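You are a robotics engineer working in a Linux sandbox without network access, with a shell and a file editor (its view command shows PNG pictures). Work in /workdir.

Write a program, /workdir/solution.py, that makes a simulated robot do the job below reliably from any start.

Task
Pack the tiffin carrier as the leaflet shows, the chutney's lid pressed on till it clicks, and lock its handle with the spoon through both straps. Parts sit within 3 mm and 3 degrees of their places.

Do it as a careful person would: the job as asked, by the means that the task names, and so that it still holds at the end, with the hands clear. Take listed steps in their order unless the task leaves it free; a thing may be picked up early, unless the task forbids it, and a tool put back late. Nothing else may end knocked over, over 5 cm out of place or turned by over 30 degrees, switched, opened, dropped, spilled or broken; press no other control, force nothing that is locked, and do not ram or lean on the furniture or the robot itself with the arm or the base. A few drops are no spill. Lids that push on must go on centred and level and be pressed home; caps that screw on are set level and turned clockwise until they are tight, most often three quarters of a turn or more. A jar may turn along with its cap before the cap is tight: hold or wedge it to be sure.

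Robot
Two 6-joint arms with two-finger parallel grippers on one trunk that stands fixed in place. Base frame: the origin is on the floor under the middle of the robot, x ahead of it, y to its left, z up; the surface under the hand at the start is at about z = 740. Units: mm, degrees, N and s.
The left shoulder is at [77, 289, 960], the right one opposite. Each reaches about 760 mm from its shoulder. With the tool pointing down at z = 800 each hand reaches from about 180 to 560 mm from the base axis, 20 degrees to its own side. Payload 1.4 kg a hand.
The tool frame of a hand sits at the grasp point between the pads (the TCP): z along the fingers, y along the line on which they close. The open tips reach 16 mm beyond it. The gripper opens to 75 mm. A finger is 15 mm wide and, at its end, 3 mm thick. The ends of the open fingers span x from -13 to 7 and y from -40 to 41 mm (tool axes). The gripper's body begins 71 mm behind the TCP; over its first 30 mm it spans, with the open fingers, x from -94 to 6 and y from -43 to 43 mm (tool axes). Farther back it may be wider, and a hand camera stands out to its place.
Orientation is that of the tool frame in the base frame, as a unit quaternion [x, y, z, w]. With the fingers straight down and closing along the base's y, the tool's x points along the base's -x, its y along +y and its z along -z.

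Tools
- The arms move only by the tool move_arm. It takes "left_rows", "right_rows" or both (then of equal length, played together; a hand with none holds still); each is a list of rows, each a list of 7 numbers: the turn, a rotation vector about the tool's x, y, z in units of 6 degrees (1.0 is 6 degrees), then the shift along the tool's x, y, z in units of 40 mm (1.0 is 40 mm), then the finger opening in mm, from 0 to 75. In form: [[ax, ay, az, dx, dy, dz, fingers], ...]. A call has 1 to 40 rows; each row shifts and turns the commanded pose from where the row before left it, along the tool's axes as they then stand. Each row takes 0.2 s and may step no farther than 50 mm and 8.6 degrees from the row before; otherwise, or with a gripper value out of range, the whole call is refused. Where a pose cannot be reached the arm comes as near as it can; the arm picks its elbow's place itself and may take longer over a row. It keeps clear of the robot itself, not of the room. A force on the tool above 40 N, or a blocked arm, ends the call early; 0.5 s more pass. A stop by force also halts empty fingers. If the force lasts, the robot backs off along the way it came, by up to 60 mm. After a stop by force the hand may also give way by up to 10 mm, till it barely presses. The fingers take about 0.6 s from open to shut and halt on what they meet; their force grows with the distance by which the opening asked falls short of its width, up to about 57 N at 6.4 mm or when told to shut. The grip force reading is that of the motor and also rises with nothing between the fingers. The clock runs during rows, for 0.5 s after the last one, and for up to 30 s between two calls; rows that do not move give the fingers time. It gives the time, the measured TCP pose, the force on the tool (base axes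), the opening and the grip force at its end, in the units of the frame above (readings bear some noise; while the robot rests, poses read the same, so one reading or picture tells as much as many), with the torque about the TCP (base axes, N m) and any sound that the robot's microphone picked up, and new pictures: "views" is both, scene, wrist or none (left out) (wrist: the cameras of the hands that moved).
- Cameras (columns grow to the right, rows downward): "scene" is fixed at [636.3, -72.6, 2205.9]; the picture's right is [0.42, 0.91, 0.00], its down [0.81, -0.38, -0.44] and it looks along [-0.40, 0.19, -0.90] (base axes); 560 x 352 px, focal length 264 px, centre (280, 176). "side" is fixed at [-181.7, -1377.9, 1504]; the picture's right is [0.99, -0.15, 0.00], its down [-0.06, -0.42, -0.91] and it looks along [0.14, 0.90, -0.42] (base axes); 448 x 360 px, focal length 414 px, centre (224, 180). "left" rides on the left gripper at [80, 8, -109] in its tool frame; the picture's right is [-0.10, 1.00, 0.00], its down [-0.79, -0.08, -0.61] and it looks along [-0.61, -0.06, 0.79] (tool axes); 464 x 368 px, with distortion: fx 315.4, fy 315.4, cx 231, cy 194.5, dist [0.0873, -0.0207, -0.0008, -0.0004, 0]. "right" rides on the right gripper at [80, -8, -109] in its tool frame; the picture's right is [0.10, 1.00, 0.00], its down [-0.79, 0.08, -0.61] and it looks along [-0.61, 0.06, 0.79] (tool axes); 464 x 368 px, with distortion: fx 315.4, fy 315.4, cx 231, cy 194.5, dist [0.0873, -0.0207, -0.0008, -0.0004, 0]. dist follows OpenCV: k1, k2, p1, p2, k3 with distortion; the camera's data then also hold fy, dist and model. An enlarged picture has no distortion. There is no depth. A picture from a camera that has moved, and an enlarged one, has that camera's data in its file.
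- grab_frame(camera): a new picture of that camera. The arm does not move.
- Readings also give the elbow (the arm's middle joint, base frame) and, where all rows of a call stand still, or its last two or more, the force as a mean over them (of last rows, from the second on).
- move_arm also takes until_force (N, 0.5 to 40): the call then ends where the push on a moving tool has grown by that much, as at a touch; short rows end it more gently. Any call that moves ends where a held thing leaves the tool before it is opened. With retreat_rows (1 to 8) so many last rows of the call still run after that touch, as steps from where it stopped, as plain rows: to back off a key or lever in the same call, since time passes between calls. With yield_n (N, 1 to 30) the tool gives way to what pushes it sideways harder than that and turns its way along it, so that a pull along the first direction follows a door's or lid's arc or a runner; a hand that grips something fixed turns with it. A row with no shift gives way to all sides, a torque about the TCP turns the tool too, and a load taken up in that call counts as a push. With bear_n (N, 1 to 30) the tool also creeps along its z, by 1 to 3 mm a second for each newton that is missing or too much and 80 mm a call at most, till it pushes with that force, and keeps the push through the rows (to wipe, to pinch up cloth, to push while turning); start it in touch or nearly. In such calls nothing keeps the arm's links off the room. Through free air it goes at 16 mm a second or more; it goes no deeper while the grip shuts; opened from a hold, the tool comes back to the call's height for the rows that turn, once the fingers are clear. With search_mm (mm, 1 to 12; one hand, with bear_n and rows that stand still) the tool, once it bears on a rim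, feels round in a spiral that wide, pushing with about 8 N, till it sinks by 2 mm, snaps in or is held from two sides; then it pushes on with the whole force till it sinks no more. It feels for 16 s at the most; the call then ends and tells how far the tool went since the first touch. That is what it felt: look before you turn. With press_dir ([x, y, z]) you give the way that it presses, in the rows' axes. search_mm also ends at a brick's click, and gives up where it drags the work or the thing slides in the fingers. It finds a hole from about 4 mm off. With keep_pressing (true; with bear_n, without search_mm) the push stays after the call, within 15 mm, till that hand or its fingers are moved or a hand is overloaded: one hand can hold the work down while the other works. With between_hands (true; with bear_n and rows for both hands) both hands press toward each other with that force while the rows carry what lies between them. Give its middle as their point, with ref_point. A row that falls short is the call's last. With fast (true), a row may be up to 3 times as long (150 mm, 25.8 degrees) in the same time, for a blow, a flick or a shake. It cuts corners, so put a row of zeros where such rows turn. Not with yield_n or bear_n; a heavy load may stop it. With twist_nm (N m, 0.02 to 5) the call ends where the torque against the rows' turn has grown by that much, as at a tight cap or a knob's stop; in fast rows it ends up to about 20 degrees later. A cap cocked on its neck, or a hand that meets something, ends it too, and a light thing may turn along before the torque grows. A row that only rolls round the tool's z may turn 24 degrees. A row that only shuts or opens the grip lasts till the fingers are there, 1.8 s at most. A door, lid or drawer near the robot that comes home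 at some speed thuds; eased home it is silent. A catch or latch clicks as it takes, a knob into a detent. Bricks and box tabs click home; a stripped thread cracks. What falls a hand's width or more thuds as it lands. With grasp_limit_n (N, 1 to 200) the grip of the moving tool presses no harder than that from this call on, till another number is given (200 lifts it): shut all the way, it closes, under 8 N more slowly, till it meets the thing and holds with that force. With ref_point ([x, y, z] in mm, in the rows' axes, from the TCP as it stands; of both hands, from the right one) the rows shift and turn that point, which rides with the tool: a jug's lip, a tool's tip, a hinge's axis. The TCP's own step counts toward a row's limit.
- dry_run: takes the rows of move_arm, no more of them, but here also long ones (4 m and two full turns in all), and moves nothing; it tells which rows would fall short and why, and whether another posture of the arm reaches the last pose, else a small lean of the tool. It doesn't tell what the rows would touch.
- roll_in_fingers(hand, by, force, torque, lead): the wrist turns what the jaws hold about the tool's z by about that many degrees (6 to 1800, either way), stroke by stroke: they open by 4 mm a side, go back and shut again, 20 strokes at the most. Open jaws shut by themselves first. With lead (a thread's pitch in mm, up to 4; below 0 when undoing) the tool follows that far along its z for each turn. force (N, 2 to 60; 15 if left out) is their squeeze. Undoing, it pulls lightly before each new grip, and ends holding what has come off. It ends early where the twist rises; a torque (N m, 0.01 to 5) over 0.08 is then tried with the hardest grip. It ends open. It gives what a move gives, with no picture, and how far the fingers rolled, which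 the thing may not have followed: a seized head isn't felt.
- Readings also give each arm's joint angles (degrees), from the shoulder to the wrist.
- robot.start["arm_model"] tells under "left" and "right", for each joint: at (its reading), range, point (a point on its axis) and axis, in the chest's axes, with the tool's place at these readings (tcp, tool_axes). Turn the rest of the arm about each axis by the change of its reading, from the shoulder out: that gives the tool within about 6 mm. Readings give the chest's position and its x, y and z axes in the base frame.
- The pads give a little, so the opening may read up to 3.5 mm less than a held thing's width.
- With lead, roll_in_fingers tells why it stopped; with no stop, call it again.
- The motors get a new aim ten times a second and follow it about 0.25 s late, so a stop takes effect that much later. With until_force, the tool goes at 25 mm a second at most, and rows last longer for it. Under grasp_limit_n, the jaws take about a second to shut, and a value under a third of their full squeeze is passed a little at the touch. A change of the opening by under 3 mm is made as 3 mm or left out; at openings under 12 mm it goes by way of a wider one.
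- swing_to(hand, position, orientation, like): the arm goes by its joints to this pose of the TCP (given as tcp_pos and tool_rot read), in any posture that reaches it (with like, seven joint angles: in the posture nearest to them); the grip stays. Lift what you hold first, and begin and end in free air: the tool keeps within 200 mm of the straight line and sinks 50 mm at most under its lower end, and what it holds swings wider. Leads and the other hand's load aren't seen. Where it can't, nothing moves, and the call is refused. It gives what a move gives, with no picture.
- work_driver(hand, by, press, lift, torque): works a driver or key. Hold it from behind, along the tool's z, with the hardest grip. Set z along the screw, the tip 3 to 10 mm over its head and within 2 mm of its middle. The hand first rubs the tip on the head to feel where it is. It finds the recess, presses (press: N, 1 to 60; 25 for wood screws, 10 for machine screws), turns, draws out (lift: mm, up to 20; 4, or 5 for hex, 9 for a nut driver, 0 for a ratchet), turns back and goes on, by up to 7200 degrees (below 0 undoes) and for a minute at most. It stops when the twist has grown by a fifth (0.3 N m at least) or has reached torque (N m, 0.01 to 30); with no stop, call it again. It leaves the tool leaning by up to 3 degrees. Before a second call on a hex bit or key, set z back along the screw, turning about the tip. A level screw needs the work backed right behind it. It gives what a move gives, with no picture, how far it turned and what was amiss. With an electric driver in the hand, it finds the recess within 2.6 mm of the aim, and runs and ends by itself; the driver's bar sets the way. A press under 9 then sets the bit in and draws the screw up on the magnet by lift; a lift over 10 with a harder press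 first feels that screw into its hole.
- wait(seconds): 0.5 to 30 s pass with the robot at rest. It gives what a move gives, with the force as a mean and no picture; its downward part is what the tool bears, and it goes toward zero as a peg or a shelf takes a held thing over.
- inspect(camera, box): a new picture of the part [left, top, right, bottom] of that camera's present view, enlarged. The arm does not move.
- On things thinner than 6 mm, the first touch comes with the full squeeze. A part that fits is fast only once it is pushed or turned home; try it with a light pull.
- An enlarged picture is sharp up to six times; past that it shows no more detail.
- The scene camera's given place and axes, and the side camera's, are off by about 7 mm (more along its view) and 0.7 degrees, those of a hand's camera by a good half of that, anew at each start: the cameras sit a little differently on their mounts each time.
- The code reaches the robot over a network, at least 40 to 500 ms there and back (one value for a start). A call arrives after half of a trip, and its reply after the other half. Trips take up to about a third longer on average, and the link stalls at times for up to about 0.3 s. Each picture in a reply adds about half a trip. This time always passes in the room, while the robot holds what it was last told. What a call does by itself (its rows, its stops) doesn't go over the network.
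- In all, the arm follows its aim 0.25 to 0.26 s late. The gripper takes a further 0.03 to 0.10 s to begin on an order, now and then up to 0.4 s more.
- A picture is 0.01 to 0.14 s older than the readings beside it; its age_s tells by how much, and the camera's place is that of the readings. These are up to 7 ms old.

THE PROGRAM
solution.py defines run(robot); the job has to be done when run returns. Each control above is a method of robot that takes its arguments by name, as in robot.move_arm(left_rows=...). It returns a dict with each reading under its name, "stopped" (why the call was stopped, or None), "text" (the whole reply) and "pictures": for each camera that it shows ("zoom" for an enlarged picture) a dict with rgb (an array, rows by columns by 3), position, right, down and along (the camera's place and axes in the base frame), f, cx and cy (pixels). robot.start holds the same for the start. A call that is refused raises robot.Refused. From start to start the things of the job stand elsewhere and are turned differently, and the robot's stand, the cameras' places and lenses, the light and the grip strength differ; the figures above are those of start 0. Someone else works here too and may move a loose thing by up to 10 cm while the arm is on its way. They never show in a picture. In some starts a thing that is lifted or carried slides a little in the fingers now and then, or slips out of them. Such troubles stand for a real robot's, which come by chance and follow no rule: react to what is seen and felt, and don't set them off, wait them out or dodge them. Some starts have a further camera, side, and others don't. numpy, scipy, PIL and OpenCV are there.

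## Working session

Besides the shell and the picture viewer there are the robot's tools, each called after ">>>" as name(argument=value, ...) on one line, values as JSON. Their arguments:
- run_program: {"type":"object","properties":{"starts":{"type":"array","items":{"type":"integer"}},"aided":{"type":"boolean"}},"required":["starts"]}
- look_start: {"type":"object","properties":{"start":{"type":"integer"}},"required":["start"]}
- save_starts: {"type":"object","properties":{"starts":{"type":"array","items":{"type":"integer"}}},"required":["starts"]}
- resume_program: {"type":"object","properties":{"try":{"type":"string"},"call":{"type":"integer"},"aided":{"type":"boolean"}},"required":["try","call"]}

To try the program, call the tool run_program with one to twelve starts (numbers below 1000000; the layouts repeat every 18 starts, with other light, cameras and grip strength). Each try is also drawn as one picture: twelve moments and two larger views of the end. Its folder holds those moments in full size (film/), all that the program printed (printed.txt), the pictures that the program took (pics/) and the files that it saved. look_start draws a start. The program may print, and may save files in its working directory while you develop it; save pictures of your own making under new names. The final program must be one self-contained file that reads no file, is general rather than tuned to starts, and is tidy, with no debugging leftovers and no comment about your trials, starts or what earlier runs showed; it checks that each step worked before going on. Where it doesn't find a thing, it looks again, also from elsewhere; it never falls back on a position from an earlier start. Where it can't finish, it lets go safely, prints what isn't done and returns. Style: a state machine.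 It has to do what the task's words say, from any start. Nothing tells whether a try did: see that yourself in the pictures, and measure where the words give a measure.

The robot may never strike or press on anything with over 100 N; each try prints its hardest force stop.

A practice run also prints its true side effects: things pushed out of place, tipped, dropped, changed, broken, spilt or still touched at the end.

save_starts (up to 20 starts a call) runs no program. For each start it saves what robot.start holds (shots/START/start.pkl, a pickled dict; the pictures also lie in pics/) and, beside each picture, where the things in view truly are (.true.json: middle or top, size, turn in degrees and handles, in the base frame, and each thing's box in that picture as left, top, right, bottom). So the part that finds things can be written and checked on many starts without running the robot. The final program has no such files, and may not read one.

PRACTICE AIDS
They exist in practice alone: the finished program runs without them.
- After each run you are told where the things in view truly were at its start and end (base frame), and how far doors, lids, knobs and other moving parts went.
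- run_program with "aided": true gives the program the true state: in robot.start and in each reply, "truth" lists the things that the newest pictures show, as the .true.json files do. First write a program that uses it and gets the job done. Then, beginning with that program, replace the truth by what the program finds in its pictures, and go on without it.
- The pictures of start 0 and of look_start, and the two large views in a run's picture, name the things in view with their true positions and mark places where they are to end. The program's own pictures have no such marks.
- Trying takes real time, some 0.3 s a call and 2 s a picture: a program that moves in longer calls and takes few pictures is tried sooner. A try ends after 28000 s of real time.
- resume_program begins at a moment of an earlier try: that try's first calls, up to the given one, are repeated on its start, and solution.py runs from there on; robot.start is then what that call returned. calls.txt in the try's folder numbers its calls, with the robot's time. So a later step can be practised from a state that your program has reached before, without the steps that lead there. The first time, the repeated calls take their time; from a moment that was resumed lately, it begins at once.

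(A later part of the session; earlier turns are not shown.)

```bash
cd /workdir && sed -n 274,571p src/k_packer.py
```

```text
    def put_aside(self):
        """Finds a bare spot for the held thing."""
        arm, self.direct = self.move.arm, False
        for self.goal in self.planner.relay_spots(self.room.loads(), arm):
            self.way = self.planner.onward(arm, self.goal)
            if self.way:
                return self.bring
        raise Setback("there is no spot for the %s" % arm.held.shape.name)

    def bring(self):
        """Brings the held thing to where its straight way into its place begins."""
        room, arm = self.room, self.move.arm
        enter(room, arm, self.way[:-1])
        threading = self.direct and arm.held.shape is SPOON
        if threading:
            self.watch()
        else:
            look_in_hand(room, arm, scales=(0.3, 1, 3))
        needed = room.letting_go(arm.held.shape, self.goal, hand_for(arm, self.goal, self.way[-1]))
        if length(twist_between(self.way[-1], needed)) > 6:
            raise Setback("the %s has slid in the fingers" % arm.held.shape.name)
        return self.thread if threading else self.lower

    def watch(self):
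        """Measures with the other hand's camera how the held thing lies to the carrier."""
        room, (thing,) = self.room, self.room.loads()
        points = np.vstack([self.landmarks(), thinned(thing.skin, 24)])
        if thing.shape is SPOON:
            points = transform(thing.pose, grid(np.r_[-120:-60:10, -60:101:40], [-8, 8], [4, 14]))
        views = room.views_of(points, FROM_ABOVE, FROM_ABOVE if thing.shape in CONTENTS else FROM_BESIDE)
        self.measure_load(views, np.repeat([1.5, 0 if thing.shape.soft else 1.5], 3))
        room.park()

    def measure_load(self, views, spread):
        self.align(views, turned_by=0.3 if self.move.thing.shape is SPOON else 1)
        refit_load(self.room, self.move.arm, views, spread)

    def lower(self):
        """Lowers the held thing to its place, lining it up just above. Food goes as far down as there
        is room for the fingers."""
        room, arm = self.room, self.move.arm
        shape, point = arm.held.shape, arm.grasp[:3, 3]

        def hand_at(height):
            return shift(z=height) @ hand_for(arm, self.target() if self.direct else self.goal, self.way[-1])

        rise, fall = (self.way[-2:] - hand_at(0))[:, 2, 3]
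        hover, into_tin = HOVER + 6 * (shape is CAP), self.direct and shape in CONTENTS
        if into_tin and shape.soft:
            heights = np.linspace(2, fall, 9)
            gaps = room.clearance(np.array([hand_at(height) for height in heights]), arm.grip.release)
            hover = heights[np.minimum(gaps, 2.5).argmax()]
        arm.way_back[-1] = hand_at(rise)
        own_eye = (self.way[-1] @ arm.mount)[:3, 3]
        watched = not into_tin or self.placings[self.number] or grazing(own_eye, self.way[-1][:3, 3])
        if self.direct and watched:
            self.watch()
        self.placings[self.number] += self.direct
        arm.glide(hand_at(rise - 6))
        arm.settle(hand_at(rise - 6), 0.8, point, loose=EZ)
        if not arm.creep(hand_at(hover), 20, 1.1, point):
            raise Setback("the %s is held up" % shape.name)
        if into_tin and not watched:
            self.measure_carrier([arm.look_at(self.landmarks())])
        arm.settle(hand_at(hover), 0.5, point, tries=10, loose=EZ)
        if not (into_tin and shape.soft):
            arm.creep(hand_at(0 if shape.soft or shape is CAP else -0.5), 20, 1, point, tries=1)
        return self.release

    def release(self):
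        """Opens the fingers and draws them straight up, away from what they held."""
        arm, (thing,) = self.move.arm, self.room.loads()
        level = (self.target() if self.direct else self.goal)[2, 3]
        x, y, _ = transform(thing.pose, thing.shape.middle * EZ)
        thing.pose = upright([x, y, level], heading_of(thing.pose[:3, 0]))
        self.room.things.append(thing)
        arm.held, self.unchecked = None, thing if self.direct else None
        self.relays[self.number] += not self.direct
        rise = 40 if thing.shape is SPOON else (arm.way_back[-1] - arm.pose)[2, 3]
        arm.way_back[0 if thing.shape is SPOON else -1:] = [shift(z=rise) @ arm.pose]
        arm.fingers(arm.grip.release)
        leave(arm)
        arm.fingers(75)
        if thing.shape is SPOON and not self.direct:
            self.forget(thing)
        return self.choose

    def thread(self):
        """Pushes the spoon through the straps' holes. It keeps sagging in the fingers, so the other
        hand watches its tip all the way into each hole."""
        room, arm = self.room, self.move.arm

        def advance(tip_x, height=3.0):
            goal = self.target() @ shift(tip_x - SPOON_TIP[0], 0, height) @ inverse(arm.grasp)
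            return arm.creep(goal, 20, 1.0, transform(arm.grasp, SPOON_TIP))

        def line_up(tip_x, points, aligned):
            for _ in range(6):
                advance(tip_x)
                view = room.look(aligned.arm, points)
                view.pose, view.hand = aligned.pose, aligned.hand
                refit_load(room, arm, [view], [0.3, 0.3, 0.3, 0.1, 0.6, 0.1], scales=[1])
                tip = transform(inverse(self.target()) @ arm.pose @ arm.grasp, SPOON_TIP)
                if np.all(np.abs(tip - [tip_x, 0, SPOON_TIP[2] + 3]) < [2.5, 2, 1.2]):
                    break

        self.placings[self.number] += 1
        for face, stops in ((64.8, (16, 4)), (-62.2, (10, 4))):
            points = transform(self.target(), grid(face + np.arange(-10, 31, 8), [-13, 0, 13], [7]))
            for _ in range(4):
                advance(face + stops[0])
                views = room.views_of(points, FROM_ABOVE, FROM_BESIDE)
                self.measure_load(views, [1, 0.5, 0.5, 0.5, 1.2, 0.5])
                for stop in stops:
                    line_up(face + stop, points, views[-1])
                if advance(face - 6):
                    break
            else:
                raise Setback("the spoon is held up")
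            room.park()
        advance(SPOON_TIP[0], 1.5)
        arm.settle(shift(z=1) @ self.target() @ inverse(arm.grasp), 0.7, tries=6)
        return self.release

    def press(self):
        """Presses on the middle of the chutney's lid, harder and harder, until it clicks."""
        room, cap = self.room, self.packed[CAP_STEP]
        way, arm = self.planner.pressing(cap)
        if not way:
            raise Setback("no hand can press on the chutney's lid")
        planned = cap.pose
        arm.fingers(0, 10)
        enter(room, arm, way[:-1])
        refit(room, cap, [arm.look_at(cap.skin)], [1.5, 1.5, 1, 0, 0, 0])
        touch = cap.pose @ inverse(planned) @ way[-1]
        point = transform(inverse(touch) @ cap.pose, CAP.top * EZ)
        arm.creep(shift(z=6) @ touch, 30, 0.8, point, tries=8)
        arm.glide(touch, step=3)
        rest, self.unchecked = arm.q, self.packed.pop(CAP_STEP)
        for force in range(4, 38, 3):
            arm.bear(rest, point, -force * EZ)
            self.clicked = any(sound in arm.reply["text"] for sound in ("click", "snap"))
            if self.clicked:
                break
        arm.bear(rest, point, 0 * EZ)
        leave(arm)
        arm.fingers(75)
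        if not self.clicked:
            raise Setback("the chutney's lid has not clicked")
        return self.check

    def check(self):
        """Looks where the thing has come to lie, and whether those beside it still are in their places."""
        room, thing, level = self.room, self.unchecked, self.top().pose[2, 3]
        parts = {n: t for n, t in self.packed.items() if thing.shape in CONTENTS and t.pose[2, 3] > level}
        parts[self.number] = thing
        covered = any(t.shape is CAP and room.on_carrier(t.pose) for t in room.things) and parts.pop(CUP_STEP, None)
        tops = [thinned(t.skin[t.shape.skin[:, 2] > 0.7 * t.shape.top], 12) for t in parts.values()]
        views = room.views_of(np.vstack([self.landmarks(), *tops]), FROM_ABOVE, FROM_ABOVE)
        self.measure_carrier(views)
        for part in reversed(parts.values()):
            rise, tilt = (1, 0) if part.shape.soft else (1.5, 1.5)
            seen = refit(room, part, views, [2, 2, rise, tilt, tilt, 0 if part.shape in ROUND else 1.5])
            if part is thing and not seen:
                raise Setback("the %s is hidden" % thing.shape.name)
        if covered and CAP_STEP in parts:
            under = parts[CAP_STEP].pose @ inverse(shift(*LEAFLET[CAP_STEP].offset))
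            if self.clicked or tilt_of(under) < 4 and (under - covered.pose)[2, 3] < 4:
                covered.pose = upright([*under[:2, 3], covered.pose[2, 3]])
        self.packed[self.number], self.unchecked = thing, None
        for number, part in parts.items():
            placings, fresh = self.placings[number], part is thing and self.slides(part.shape)
            allowed = 6 if placings >= MOST_PLACINGS else 1.8 + 0.1 * placings if fresh else MOST_MISS
            self.misses[number] = self.miss(number, part)
            if self.misses[number] > allowed:
                del self.packed[number]
        return self.choose

    def forget(self, thing):
        """Notes that a thing has to be looked for. If it was packed, what was to follow it has to wait."""
        if thing in self.room.things:
            self.missing += [(thing.shape, thing.pose[:3, 3])] * (thing.shape is not REST)
            if thing is not self.room.frame:
                self.room.things.remove(thing)
                self.direct = self.direct and thing not in self.parts()
                self.packed = {number: part for number, part in self.packed.items() if part is not thing}
                self.unchecked = None if thing is self.unchecked else self.unchecked

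    def recover(self):
        """Backs the hands out, sees what they still hold, and takes the job up again."""
        for arm in self.arms:
            if arm.held:
                arm.fingers(arm.opening, arm.grip.force)
                if not arm.grip.holds(arm):
                    self.missing.append((arm.held.shape, transform(arm.pose, arm.grasp[:3, 3])))
                    arm.fingers(arm.grip.release)
                    arm.held = None
            leave(arm)
            if not arm.held and arm.opening < 75:
                arm.fingers(75)
        count = self.setbacks[self.number]
        if self.room.loads():
            if self.missing:
                return self.search
            with suppress(Setback):
                self.room.park()
            self.goal, going_on = self.target(), self.direct and count % 3 and count < MOST_SETBACKS
            self.way = going_on and self.planner.onward(self.move.arm, self.goal)
            return self.sight if self.way else self.put_aside
        if count >= MOST_SETBACKS:
            return self.give_up
        return self.survey if not self.room.frame else self.choose if count % 3 else self.review

    def review(self):
        """Looks over the whole table for loose things that are no longer where they were."""
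        room = self.room
        with room.keeping_above(TIN.top):
            views = room.tour(with_leaflet=False)
        for thing in [thing for thing in room.things if not room.on_carrier(thing.pose)]:
            try:
                refit(room, thing, best_views(views, thing, 6), [2, 2, 1, 0, 0, 0 if thing.shape in ROUND else 1.5])
            except Lost:
                self.forget(thing)
        return self.choose

    def look_around(self, spot, level, radius, shape):
        """Views of the surroundings of a spot, from well above whatever may stand there, and their area."""
        with self.room.keeping_above(max(shape.top, TIN.top)):
            views = self.room.views_of(np.r_[spot[:2], level + shape.top / 2] + radius * around(16), *[FROM_ABOVE] * 3)
        return views, spot[:2] + np.array([[-1], [1]]) * (radius + shape.radius + 40)

    def search(self):
        """Looks for a thing around where it last was, then in the carrier, then all over the table."""
        room, (shape, last) = self.room, self.missing[-1]
        if shape is FRAME:
            return self.search_carrier
        known, top, wanted = [room.fixtures[1], *room.things], self.top(), shape is LEAFLET[self.number].shape

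        def near(spot):
            views, area = self.look_around(spot, TABLE_Z, 110, shape)
            guesses = [guess for guess in likely_poses(shape, views, known, area) if not room.on_carrier(guess[1])]
            return find(shape, views, known, guesses, near=None if shape is TIN else room.frame.middle, lost=True)

        def in_carrier():
            level = top.pose[2, 3] + 5 if shape in CONTENTS else self.target()[2, 3]
            views, area = self.look_around(top.middle, level, 55, shape)
            guesses = [(0.25, self.target())] * wanted
            guesses += likely_poses(shape, views, known, area, [level + rise for rise in (0, 10, 20, 30)])
            return find(shape, views, known, [guess for guess in guesses if room.on_carrier(guess[1])], lost=True)

        found = last is not None and (near(last) or in_carrier())
        if not found:
            with room.keeping_above(TIN.top):
                views = room.tour(with_leaflet=False)
            for _, guess in likely_poses(shape, views, known, WHOLE_TABLE)[:5]:
                found = found or near(transform(guess, shape.middle))
        if not found:
            raise Setback("the %s is not to be seen" % shape.name)
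        room.add(found)
        self.missing.pop()
        if wanted and self.miss(self.number, found[0]) < 6:
            self.unchecked = found[0]
        unmoved = last is not None and length(found[0].pose[:3, 3] - last) < 8 and not room.on_carrier(found[0].pose)
        return self.recover if room.loads() else self.review if unmoved and self.setbacks[self.number] else self.choose

    def search_carrier(self):
        room, top, old = self.room, self.top(), self.room.frame.pose
        views, area = self.look_around(room.frame.middle, TABLE_Z, 130, FRAME)
        others = [thing for thing in room.things if not room.on_carrier(thing.pose)]
        new = find_carrier((top.pose - old)[2, 3] + top.shape.rings[-1][3], views, others, area)
        if new is None:
            raise Setback("the carrier is not to be seen")
        self.shift_carrier(max(turned(FRAME, new, 180), key=lambda at: at[:3, 0] @ old[:3, 0]) @ inverse(old))
        self.missing.pop()
        return self.recover if room.loads() else self.choose

    def give_up(self):
        """Sets down what a hand still holds, right below where it is."""
        for arm in self.arms:
            if arm.held:
                raised, height = arm.pose, self.room.loads()[0].skin[:, 2].min() - TABLE_Z
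                with suppress(Setback, self.robot.Refused):
                    arm.creep(shift(z=-height) @ raised, 10, 3, tries=0)
                with suppress(Setback, self.robot.Refused):
                    arm.fingers(arm.grip.approach)
                    arm.glide(raised)
                arm.held = None
        return self.report

    def report(self):
        undone = [step.shape.name + (" off its place" if number in self.packed else " not packed")
                  for number, step in enumerate(LEAFLET) if number not in self.packed or self.misses[number] > 3]
        undone += ["chutney lid not pressed on"] * (not self.clicked)
        print("Not done: " + ", ".join(undone) if undone else "The carrier is packed and locked.")


def run(robot):
    Packer(robot).run()
```

```bash
cd /workdir && cat src/i_plan.py src/j_hands.py
```

```text
# ----------------------------------------------------------------------------------------------
# Planning how a thing is taken up and put down
# ----------------------------------------------------------------------------------------------

class Grip:
    """The ways in which a shape can be held: the hand's poses on it, each with a cost.

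    The point of the thing lies between the pads at one of some spots, the deeper the better: x and z in the
    hand's axes. The openings are those on the way in, while holding and on the way out. slack is how far
    the thing may lie off its pose in the hand's axes. The fingers stay above the floor."""

    def __init__(self, point, spots, width, openings, slack, force=200,
                 headings=(0,), rolls=(0,), roll_cost=1.0, floor=0.5):
        self.approach, self.hold, self.release = openings
        self.point, self.width, self.force, self.slack = point, width, force, slack
        *angles, rank = grid(headings, np.arange(-25, 46, 5), rolls, range(len(spots))).T
        x, z = np.transpose(spots)[:, rank.astype(int)]
        grasps = pose(hand_rotation(*angles), point) @ pose(at=-np.c_[x, 0 * x, z])
        costs = ((angles[1] - 10) / 45) ** 2 + roll_cost * (angles[2] / 20) ** 2 + 0.6 * (z - z.min())
        free = transform(grasps, finger_corners(self.approach).reshape(-1, 3))[..., 2].min(1) > floor
        self.grasps, self.costs = grasps[free], costs[free]

    def holds(self, arm):
        return 0.7 * self.hold + 0.3 * self.width < arm.width < self.width + 2.5

    def close(self, arm):
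        arm.fingers(self.hold, self.force)


class SoftGrip(Grip):
    """Food is held as deep as the floor lets it, so that it may slide a little."""

    def __init__(self, shape, deepest, openings, force, most_force, rolls, roll_cost):
        spots = [((z - 16) / 3.3, z) for z in np.linspace(deepest, 11, 9)]
        super().__init__(shape.middle, spots, 2 * shape.radius, openings, AS_BALL, force,
                         rolls=rolls, roll_cost=roll_cost, floor=-0.4)
        kept = np.unique(self.grasps[:, :3, :3], axis=0, return_index=True)[1]
        self.grasps, self.costs, self.most_force = self.grasps[kept], self.costs[kept], most_force

    def close(self, arm):
        """The fingers may pass a low force limit as they meet the food. They then let go before it keeps a dent."""
        clear = min(arm.opening, self.width + 3.5)
        for _ in range(5):
            arm.fingers(clear)
            super().close(arm)
            if not self.holds(arm) or arm.squeeze < self.most_force and arm.width > self.width - 6.5:
                break


BY_WALL, ACROSS, AS_BALL = (1.2, 0.3, 1.2, 0.5, 1, 0), (1, 0.2, 1, 0.5, 1.5, 0), (1.2, 0, 1.2, 0, 0, 0)
GRIPS = {
    TIN: Grip((0, 58.6, 39), [(-3.6, 7)], 2.8, (24, 0, 13), BY_WALL, headings=(0, 180)),
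    LID: Grip((0, 58.6, 13.5), [(-1.6, 12)], 2.8, (24, 0, 13), BY_WALL, headings=(0, 180)),
    PADDU: SoftGrip(PADDU, 6.5, (51, 0, 42), 1, 5, np.arange(-15, 16, 5), roll_cost=1),
    IDLI: SoftGrip(IDLI, 7.5, (56, 0, 48), 2, 7, np.arange(-8, 9, 4), roll_cost=6),
    LADDU: SoftGrip(LADDU, 7, (46, 0, 37), 2, 7, np.arange(-10, 11, 5), roll_cost=16),
    CUP: Grip((0, 0, 20), [(-3.2, 8)], 44, (58, 34, 51), ACROSS, force=15),
    CAP: Grip((0, 0, 8), [(-0.2, 12.5)], 48, (62, 38, 55), ACROSS, force=12),
    HANDLE: Grip((0, 0, 38), [(-4, 6)], 18, (40, 8, 32), (1, 0.3, 1, 1.5, 1, 0.4),
                 rolls=np.arange(-60, 61, 10), roll_cost=0.15),
    SPOON: Grip((100.5, 0, 2), [(-2.5, 9), (-2, 11)], 28, (44, 18, 38), (1, 0.3, 1, 2, 2, 2),
                headings=(0, 180), rolls=(-4, 0, 4), roll_cost=25, floor=-12),
}
# A spoon that lies too far off to be taken by its bowl is first brought nearer by its shaft.
RELAY_GRIPS = {**GRIPS, SPOON: Grip((28, 0, 1.5), [(-2, 12)], 8, (20, 0, 18), (1, 0.3, 1, 6, 2, 1), force=15,
                                    headings=(0, 180), rolls=np.arange(-40, 41, 4), roll_cost=0.5, floor=-13)}
SPOON_RESTS = 3.5  # height of the shaft of a spoon that lies on the table
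SPOON_FALLS = 5.5  # how much higher it is let go
NO_WAY = -99.0
DRAG_SHARE = 0.6   # of the fingertips' way by which food follows them
MOST_BRUSH = 1.8   # how far a finger may push a loose thing aside, where there is no better way


class Move(NamedTuple):
    """A thing's way to a place. The hand's poses lead from free air to the thing and to the place."""
    arm: Arm
    thing: Thing
    grip: Grip
    opening: float
    grasp: np.ndarray
    to_thing: list
    to_place: list
    merit: float


def turned(shape, at, step):
    """The poses in which a shape would look the same."""
    yaws = np.arange(0, 360, step if shape in ROUND else 360 if shape is SPOON else 180)
    return at @ upright(np.zeros(3), yaws)


class Planner:
    """Chooses arm, grasp and heading so that the hand is within reach and clear at both ends."""

    def __init__(self, room):
        self.room, self.failed = room, []

    def merits(self, arm, tools, opening, back, without):
        """How good poses of the hand are, from 0 downward: clear, within reach, and not shutting the other arm in."""
        flat, merits = tools.reshape(-1, 4, 4), np.full(tools.shape[:-2], NO_WAY)
        q = arm.joints_for(np.array([flat, shift(*back) @ flat]), rounds=2)
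        margins = arm.margin(q).min(0)
        tips = transform(flat, finger_corners(opening)[:, 0].reshape(-1, 3))[..., 2].min(1)
        index = np.flatnonzero((margins > 0.5) & (tips > TABLE_Z - 2.5))
        if len(index):
            bulk = hand_points(opening)
            lowest = transform(flat[index], bulk[bulk[:, 2] < -30])[..., 2].min(1) - TABLE_Z
            gaps = np.min([self.room.clearance(flat[index], opening, without), lowest - 10,
                           self.room.elbow_room(arm, q[0, index], opening) - 15], axis=0)
            crowding = np.maximum(0, 230 - length((flat[index, :3, 3] + back - arm.twin.chain.points[0])[:, :2]))
            scraping = np.maximum(0, TABLE_Z - tips[index])
            costs = 12 * np.exp(-gaps / 2.5) + 3 * np.exp(-margins[index] / 2) + crowding / 8 + 0.8 * scraping
            possible = (gaps > -MOST_BRUSH) & self.room.off_walls(flat[index], opening, without)
            merits.flat[index] = np.where(possible, -costs, NO_WAY)
        for failed in self.failed:
            merits -= 4 * np.exp(-np.sum(((tools - failed) / [0.7, 0.7, 0.7, 25]) ** 2, (-2, -1)))
        return merits

    def way_out(self, arm, tool, opening, first, without, held=None):
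        """Poses that lead from free air to a pose of the hand, ending with a first step backward."""
        raised = shift(*first) @ tool
        needed = min(4.5, self.room.clearance(tool[None], opening, without)[0] - 0.7)
        if self.room.clearance(pose(at=np.outer(np.linspace(0, 1, 13), first)) @ tool, opening, without).min() < needed:
            return None
        homeward = unit((arm.chain.points[0] - tool[:3, 3]) * [1, 1, 0])
        for way in (EZ, -tool[:3, 2], unit(EZ + 0.5 * homeward), unit(EZ + tool[:3, 0]), unit(EZ + 2 * homeward)):
            tools = pose(at=np.outer(np.arange(0, 180, 6), way)) @ raised
            gaps = self.room.clearance(tools, opening, without, held, 20)
            q = arm.joints_for(tools)
            passable = (gaps > needed) & (arm.margin(q) > 0) & (self.room.elbow_room(arm, q, opening, held) > 12)
            gaps = np.minimum(gaps, self.room.clearance(tools, 75, without, most=20))
            free = np.flatnonzero(np.logical_and.accumulate(passable) & (gaps > 16))
            if len(free):
                return [tools[free[0]]] * bool(free[0]) + [raised, tool]
        return None

    def way_to(self, arm, tools, costs, opening, back, without=None):
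        """The merit of the best of some poses of the hand, and the way there, if any."""
        merits = self.merits(arm, tools, opening, back, without) - costs
        held = arm.held and Thing(arm.held.shape, arm.grasp)
        for i in np.argsort(-merits, axis=None)[:30]:
            tool = tools.reshape(-1, 4, 4)[i]
            way = merits.flat[i] > NO_WAY and self.way_out(arm, tool, opening, back, without, held)
            if way:
                return merits.flat[i], way
        return NO_WAY, None

    def onward(self, arm, place):
        """A way to a place for the thing in a hand, held as it is."""
        shape = arm.held.shape
        tools = self.room.letting_go(shape, place, turned(shape, place, 5) @ inverse(arm.grasp))
        return self.way_to(arm, tools, 0, arm.grip.release, self.room.way_off(shape, place))[1]

    def way_for_either(self, tools, costs, opening, back, thing):
        """The merit and the way of the better arm for one of some poses on a thing, and that arm."""
        options = [(*self.way_to(arm, tools, costs, opening, back, thing), arm) for arm in self.room.arms]
        return max(options, key=lambda option: option[0])

    def pressing(self, thing, aside=0):
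        """A way, if any, and an arm that bring a corner of the shut fingertips onto a thing's top."""
        angles = grid(np.arange(0, 360, 10), np.arange(-20, 31, 5))
        corners = np.outer(np.sign(angles[:, 1]), 5 * EX) + FINGER[0, 0] * EZ
        tools = pose(hand_rotation(*angles.T), transform(thing.pose, thing.shape.top * EZ) + aside) @ pose(at=-corners)
        return self.way_for_either(tools, (angles[:, 1] / 20) ** 2, 0, 30 * EZ, thing)[1:]

    def dragging(self, thing, place):
        """A move, if any, in which the shut fingertips rest lightly on the back of food and draw it toward a place."""
        travel = (place - thing.pose)[:3, 3] * [1, 1, 0] / DRAG_SHARE
        way, arm = self.pressing(thing, -thing.shape.radius / 2 * unit(travel) - 4 * EZ)
        if not way:
            return None
        tools = pose(at=np.linspace(0, travel, 12)) @ way[-1]
        clear = tools[np.logical_and.accumulate(self.room.clearance(tools, 0, thing) > 0)]
        return Move(arm, thing, None, 0, None, way, clear, 0) if len(clear) > 2 else None

    def nudging(self, thing):
        """A move, if any, that takes hold of a thing in a tin; with the pads' corners where room is short."""
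        grip, spots = GRIPS[thing.shape], grid((-4, 0, 3.5), [0], (12, 14.5))[:, None, None]
        tools = turned(thing.shape, thing.pose, 10) @ pose(grip.grasps[:, None, :3, :3], grip.point) @ pose(at=-spots)
        slant = 1 - unit(transform(tools, self.room.arms[0].mount[:3, 3]) - tools[..., :3, 3])[..., 2]
        costs = grip.costs[:, None] + np.abs(spots - 11 * EZ) @ [0.5, 0, 0.6] + 4 * slant
        merit, way, arm = self.way_for_either(tools, costs, grip.release, LIFT, thing)
        return way and Move(arm, thing, grip, grip.release, inverse(thing.pose) @ way[-1], way, way, merit)

    def toppling(self, thing):
        """A move, if any, of the shut fingertips past the top of food on its rim, toward a free side."""
        *angles, aslant, behind = grid(range(0, 360, 15), range(-20, 31, 10), (-10, 0, 10),
                                       (-30, 0, 30, 150, 180, 210), (16, 21)).T
        pushes = turn(EZ, aslant) @ unit(thing.pose[:3, 2] * [1, 1, 0])
        others = [other for other in self.room.things if other is not thing]
        cramped = 18 - gap_to(others, thing.middle + np.multiply.outer([12, 25], pushes), 18).min(0)
        top = np.r_[thing.middle[:2], thing.skin[:, 2].max() - 7]
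        tools, ends = (pose(hand_rotation(*angles), spots) @ shift(z=-FINGER[0, 0])
                       for spots in (top - behind[:, None] * pushes, top + 10 * pushes))
        costs = length(np.transpose(angles[1:]) / 20) + cramped - NO_WAY * (self.room.clearance(ends, 0, thing) < 2)
        merit, way, arm = self.way_for_either(tools, costs, 0, LIFT, None)
        return way and Move(arm, thing, None, 0, None, way, ends[np.all(tools == way[-1], (1, 2))], merit)

    def placings(self, arm, things, grip, place, back):
        """Merits and poses of the hand with one of the things at a place, by grasp and heading."""
        shape, gone = things[0].shape, things[0] if len(things) == 1 else None
        tools = self.room.letting_go(shape, place, turned(shape, place, 5) @ grip.grasps[:, None])
        return self.merits(arm, tools, grip.release, back, gone) - grip.costs[:, None], tools

    def takings(self, arm, thing, grip, at, wanted, opening):
        """Merits and poses of the hand on a thing that stands somewhere, for the wanted grasps."""
        tools = turned(thing.shape, at, 10) @ grip.grasps[:, None]
        merits = np.full(tools.shape[:2], NO_WAY)
        merits[wanted] = self.merits(arm, tools[wanted], opening, 60 * EZ, thing)
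        return merits, tools

    def move(self, arm, thing, grip, placings, back, snug):
        """The best way for an arm to bring a thing to its place, if any. Snug fingers open no wider than they must."""
        (placing, at_place), opening = placings, grip.release if snug else grip.approach
        taking, at_thing = self.takings(arm, thing, grip, thing.pose, placing.max(1) > NO_WAY, opening + 4 * (not snug))
        for _ in range(40):
            totals = taking.max(1) + placing.max(1)
            i = totals.argmax()
            if totals[i] <= NO_WAY:
                break
            j, k = taking[i].argmax(), placing[i].argmax()
            backward = 65 * unit(EZ - 2 * at_thing[i, j, :3, 2])
            if self.room.on_carrier(thing.pose):
                backward = self.room.way_off(thing.shape, thing.pose)
            held = Thing(thing.shape, inverse(grip.grasps[i]))
            to_thing = self.way_out(arm, at_thing[i, j], opening, backward, thing, held if snug else None)
            to_place = self.way_out(arm, at_place[i, k], grip.release, back, thing, held)
            if to_thing and to_place:
                return Move(arm, thing, grip, opening, grip.grasps[i], to_thing, to_place, totals[i] - 3 * snug)
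            (placing if to_thing else taking)[i, k if to_thing else j] = NO_WAY
        return None

    def best_move(self, things, grip, placings, back):
        moves, roomy = [], max(merits.max() for merits, _ in placings.values()) - 5
        for snug in (True,) if self.room.on_carrier(things[0].pose) else (False, True):
            moves += filter(None, [self.move(arm, thing, grip, placings[arm], back, snug)
                                   for arm in placings for thing in things])
            if any(move.merit > roomy for move in moves):
                break
        return max(moves, key=lambda move: move.merit, default=None)

    def plan(self, things, place, relays):
        """A move of one of the things to the place or, where that is much better, to a bare spot
        from which a hand can take it there. Also tells which of the two it is."""
        grip, back = GRIPS[things[0].shape], self.room.way_off(things[0].shape, place)
        placings = {arm: self.placings(arm, things, grip, place, back) for arm in self.room.arms}
        direct = self.best_move(things, grip, placings, back)
        to_beat, most_relays, arms = (direct.merit + 2, 2, 1) if direct else (NO_WAY, 5, 2)
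        for second in sorted(placings, key=lambda arm: -placings[arm][0].max())[:arms]:
            onward = placings[second][0].max(1)
            relay = relays < most_relays and onward.max() > to_beat and self.relay(things, second, onward, to_beat)
            if relay:
                return relay, False
        return direct, True

    def relay(self, things, second, onward, to_beat):
        """The best move, if any, to a bare spot from which a second arm goes on with grasps of some merits."""
        shape, best = things[0].shape, None
        grip, relay_grip = GRIPS[shape], RELAY_GRIPS[shape]
        for spot in self.relay_spots(things, second):
            resting = shift(z=-SPOON_FALLS * (shape is SPOON)) @ spot
            taking = self.takings(second, things[0], grip, resting, onward > onward.max() - 2, grip.approach + 4)[0]
            rest = (taking.max(1) + onward).max()
            if rest > to_beat:
                at_spot = {arm: self.placings(arm, things, relay_grip, spot, LIFT) for arm in self.room.arms}
                move = self.best_move(things, relay_grip, at_spot, LIFT)
                if move and move.merit + rest > to_beat:
                    best, to_beat = move, move.merit + rest + 1
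        return best

    def relay_spots(self, things, second):
        """Bare spots that lie well for the arm nearest to the things and for a second arm."""
        shape, (spots, flat) = things[0].shape, self.room.bare
        first = min(self.room.arms, key=lambda arm: min(length(t.middle - arm.chain.points[0]) for t in things))
        others = [thing for thing in self.room.things if [thing] != things]
        free = np.minimum(flat + 12, gap_to(others, spots + 8 * EZ, 200))
        room = free - (shape.radius if shape in ROUND else 30)
        reaches = [length((spots - arm.chain.points[0])[:, :2]) for arm in (first, second)]
        costs = np.abs(reaches[0] - 400) ** 2 + 1.5 * np.abs(reaches[1] - 360) ** 2 - 200 * np.minimum(room, 60)
        costs += 0.03 * length(spots - self.room.frame.middle) ** 2
        for failed in self.failed:
            costs += 20000 * (length(spots - failed[:3, 3]) < 70)
        costs[(room < 18) | (edge_risk(spots) > 2) | (spots[:, 1] > self.room.left_edge)] = np.inf
        for _ in range(10):
            if np.isfinite(costs.min()):
                spot = spots[costs.argmin()]
                costs[length(spots - spot) < 55] = np.inf
                for yaw in [0] if shape in ROUND else range(0, 360 if shape is SPOON else 180, 30):
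                    at = upright(spot + (SPOON_RESTS + SPOON_FALLS) * (shape is SPOON) * EZ, yaw)
                    footprint = transform(at, thinned(shape.skin, 60))[:, None, :2]
                    if (free - length(footprint - spots[:, :2])).max(1).min() > 16:
                        yield at


# ----------------------------------------------------------------------------------------------
# Taking things up and putting them down, by the sight of the hand that does it
# ----------------------------------------------------------------------------------------------

class Lost(Setback):
    """A thing is not where it was."""

    def __init__(self, thing):
        super().__init__("the %s is not where it was" % thing.shape.name)
        self.thing = thing


def grazing(eye, point):
    """Whether an eye is too low over a point to tell how far away it is."""
    return unit(eye - point)[2] < 0.56


def refit(room, thing, views, spread, axes=None, original=None, scales=(1, 3)):
    """Measures a thing's pose anew, close to where it is thought to be and then in a wider range. False if it
    is hidden. Food may lie askew, but only its middle counts."""
    shape, fits = thing.shape, []
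    others = [other for other in room.things + room.loads() if other not in (thing, original)]
    for scale in scales:
        askew = np.repeat([0, 8 * (shape.soft and scale > 1)], 3)
        fits.append(Fit(shape, thing.pose, views, scale * np.array(spread) + askew, others, axes))
        if fits[0].seen < 0.11:
            return False
        if fits[-1].support > 0.85:
            break
    fit = fits[np.argmax([fit.support * (fit.seen >= 0.11) - 0.05 * scale for fit, scale in zip(fits, scales)])]
    if fit.support < 0.55:
        raise Lost(thing)
    fitted = shift(*transform(fit.pose, shape.middle) - thing.middle) @ thing.pose if shape.soft else fit.pose
    eye = views[0].pose[:3, 3]
    unsure = unit(eye - thing.middle) * (len(views) == 1 and not spread[3] and grazing(eye, thing.middle))
    thing.pose = shift(*unsure * (unsure @ (thing.pose - fitted)[:3, 3])) @ fitted
    return True


def enter(room, arm, way):
    """Brings the hand through free air to the first of some poses and then along the others."""
    room.travel(arm, arm.joints_for(way[0]))
    arm.way_back = way[:1]
    for tool in way[1:]:
        arm.glide(tool)
        arm.way_back.append(tool)


def leave(arm):
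    """Takes the hand back into free air by the way it came."""
    if arm.way_back:
        arm.creep(arm.way_back.pop(), 30, 2.5, tries=1)
    while arm.way_back:
        arm.glide(arm.way_back.pop(), step=10)


def approach(room, move):
    """Brings a hand to a thing, looking at it twice on the way. Tells the pose that the hand is to have there."""
    arm, thing, (*way, tool) = move.arm, move.thing, move.to_thing
    arm.fingers(move.opening)
    enter(room, arm, way)
    planned, back = thing.pose, unit((way[-1] - tool)[:3, 3])
    for distance in (30, 0):
        refit(room, thing, [arm.look_at(thing.skin)], [2.5, 2.5, 0.7, 0, 0, 0 if thing.shape in ROUND else 1.5])
        change = thing.pose @ inverse(planned)
        if length((change @ tool - tool)[:3, 3]) > 7:
            raise Setback("the %s has moved" % thing.shape.name)
        arm.way_back[-1], goal = change @ way[-1], change @ tool
        if not arm.creep(shift(*distance * back) @ goal, 16 + distance, 1.0, tries=4):
            raise Lost(thing)
    arm.settle(goal, 1.1, tries=5)
    return goal


def seize(room, move):
    arm, thing, grip = move.arm, move.thing, move.grip
    goal = approach(room, move)
    grip.close(arm)
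    if not grip.holds(arm):
        arm.fingers(move.opening)
        raise Lost(thing)
    arm.held, arm.grip = thing, grip
    arm.grasp = shift(*(inverse(arm.pose) @ goal)[:3, 3] * [1, 0, 1]) @ inverse(move.grasp)
    room.things.remove(thing)


def refit_load(room, arm, views, spread, scales=(1, 3)):
    """Measures how the held thing lies between the pads, along which it may slide and turn."""
    shape = arm.held.shape
    squeezed = [[middle, (radii[0], arm.width / 2 + 0.4, radii[2])] for middle, radii in shape.balls]
    thing = Thing(Shape(shape.name, balls=squeezed, soft=True) if shape.soft else shape, arm.pose @ arm.grasp)
    refit(room, thing, views, spread, arm.pose, arm.held, scales)
    arm.grasp = inverse(arm.pose) @ thing.pose


def look_in_hand(room, arm, scales):
    view = arm.look_at(transform(arm.pose @ arm.grasp, arm.held.shape.skin))
    refit_load(room, arm, [view], arm.grip.slack, scales)


def hand_for(arm, place, planned):
    """The hand's pose that puts the held thing at a place, turned as planned as far as it may be."""
    shape, as_planned = arm.held.shape, planned @ arm.grasp
    if shape.soft:
        return shift(*transform(place, shape.middle) - transform(as_planned, shape.middle)) @ planned
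    alike = turned_like(place, as_planned)
    if shape not in ROUND:
        alike = place @ upright(np.zeros(3), 180.0 * (place[:3, 0] @ as_planned[:3, 0] < 0))
    return alike @ inverse(arm.grasp)
```

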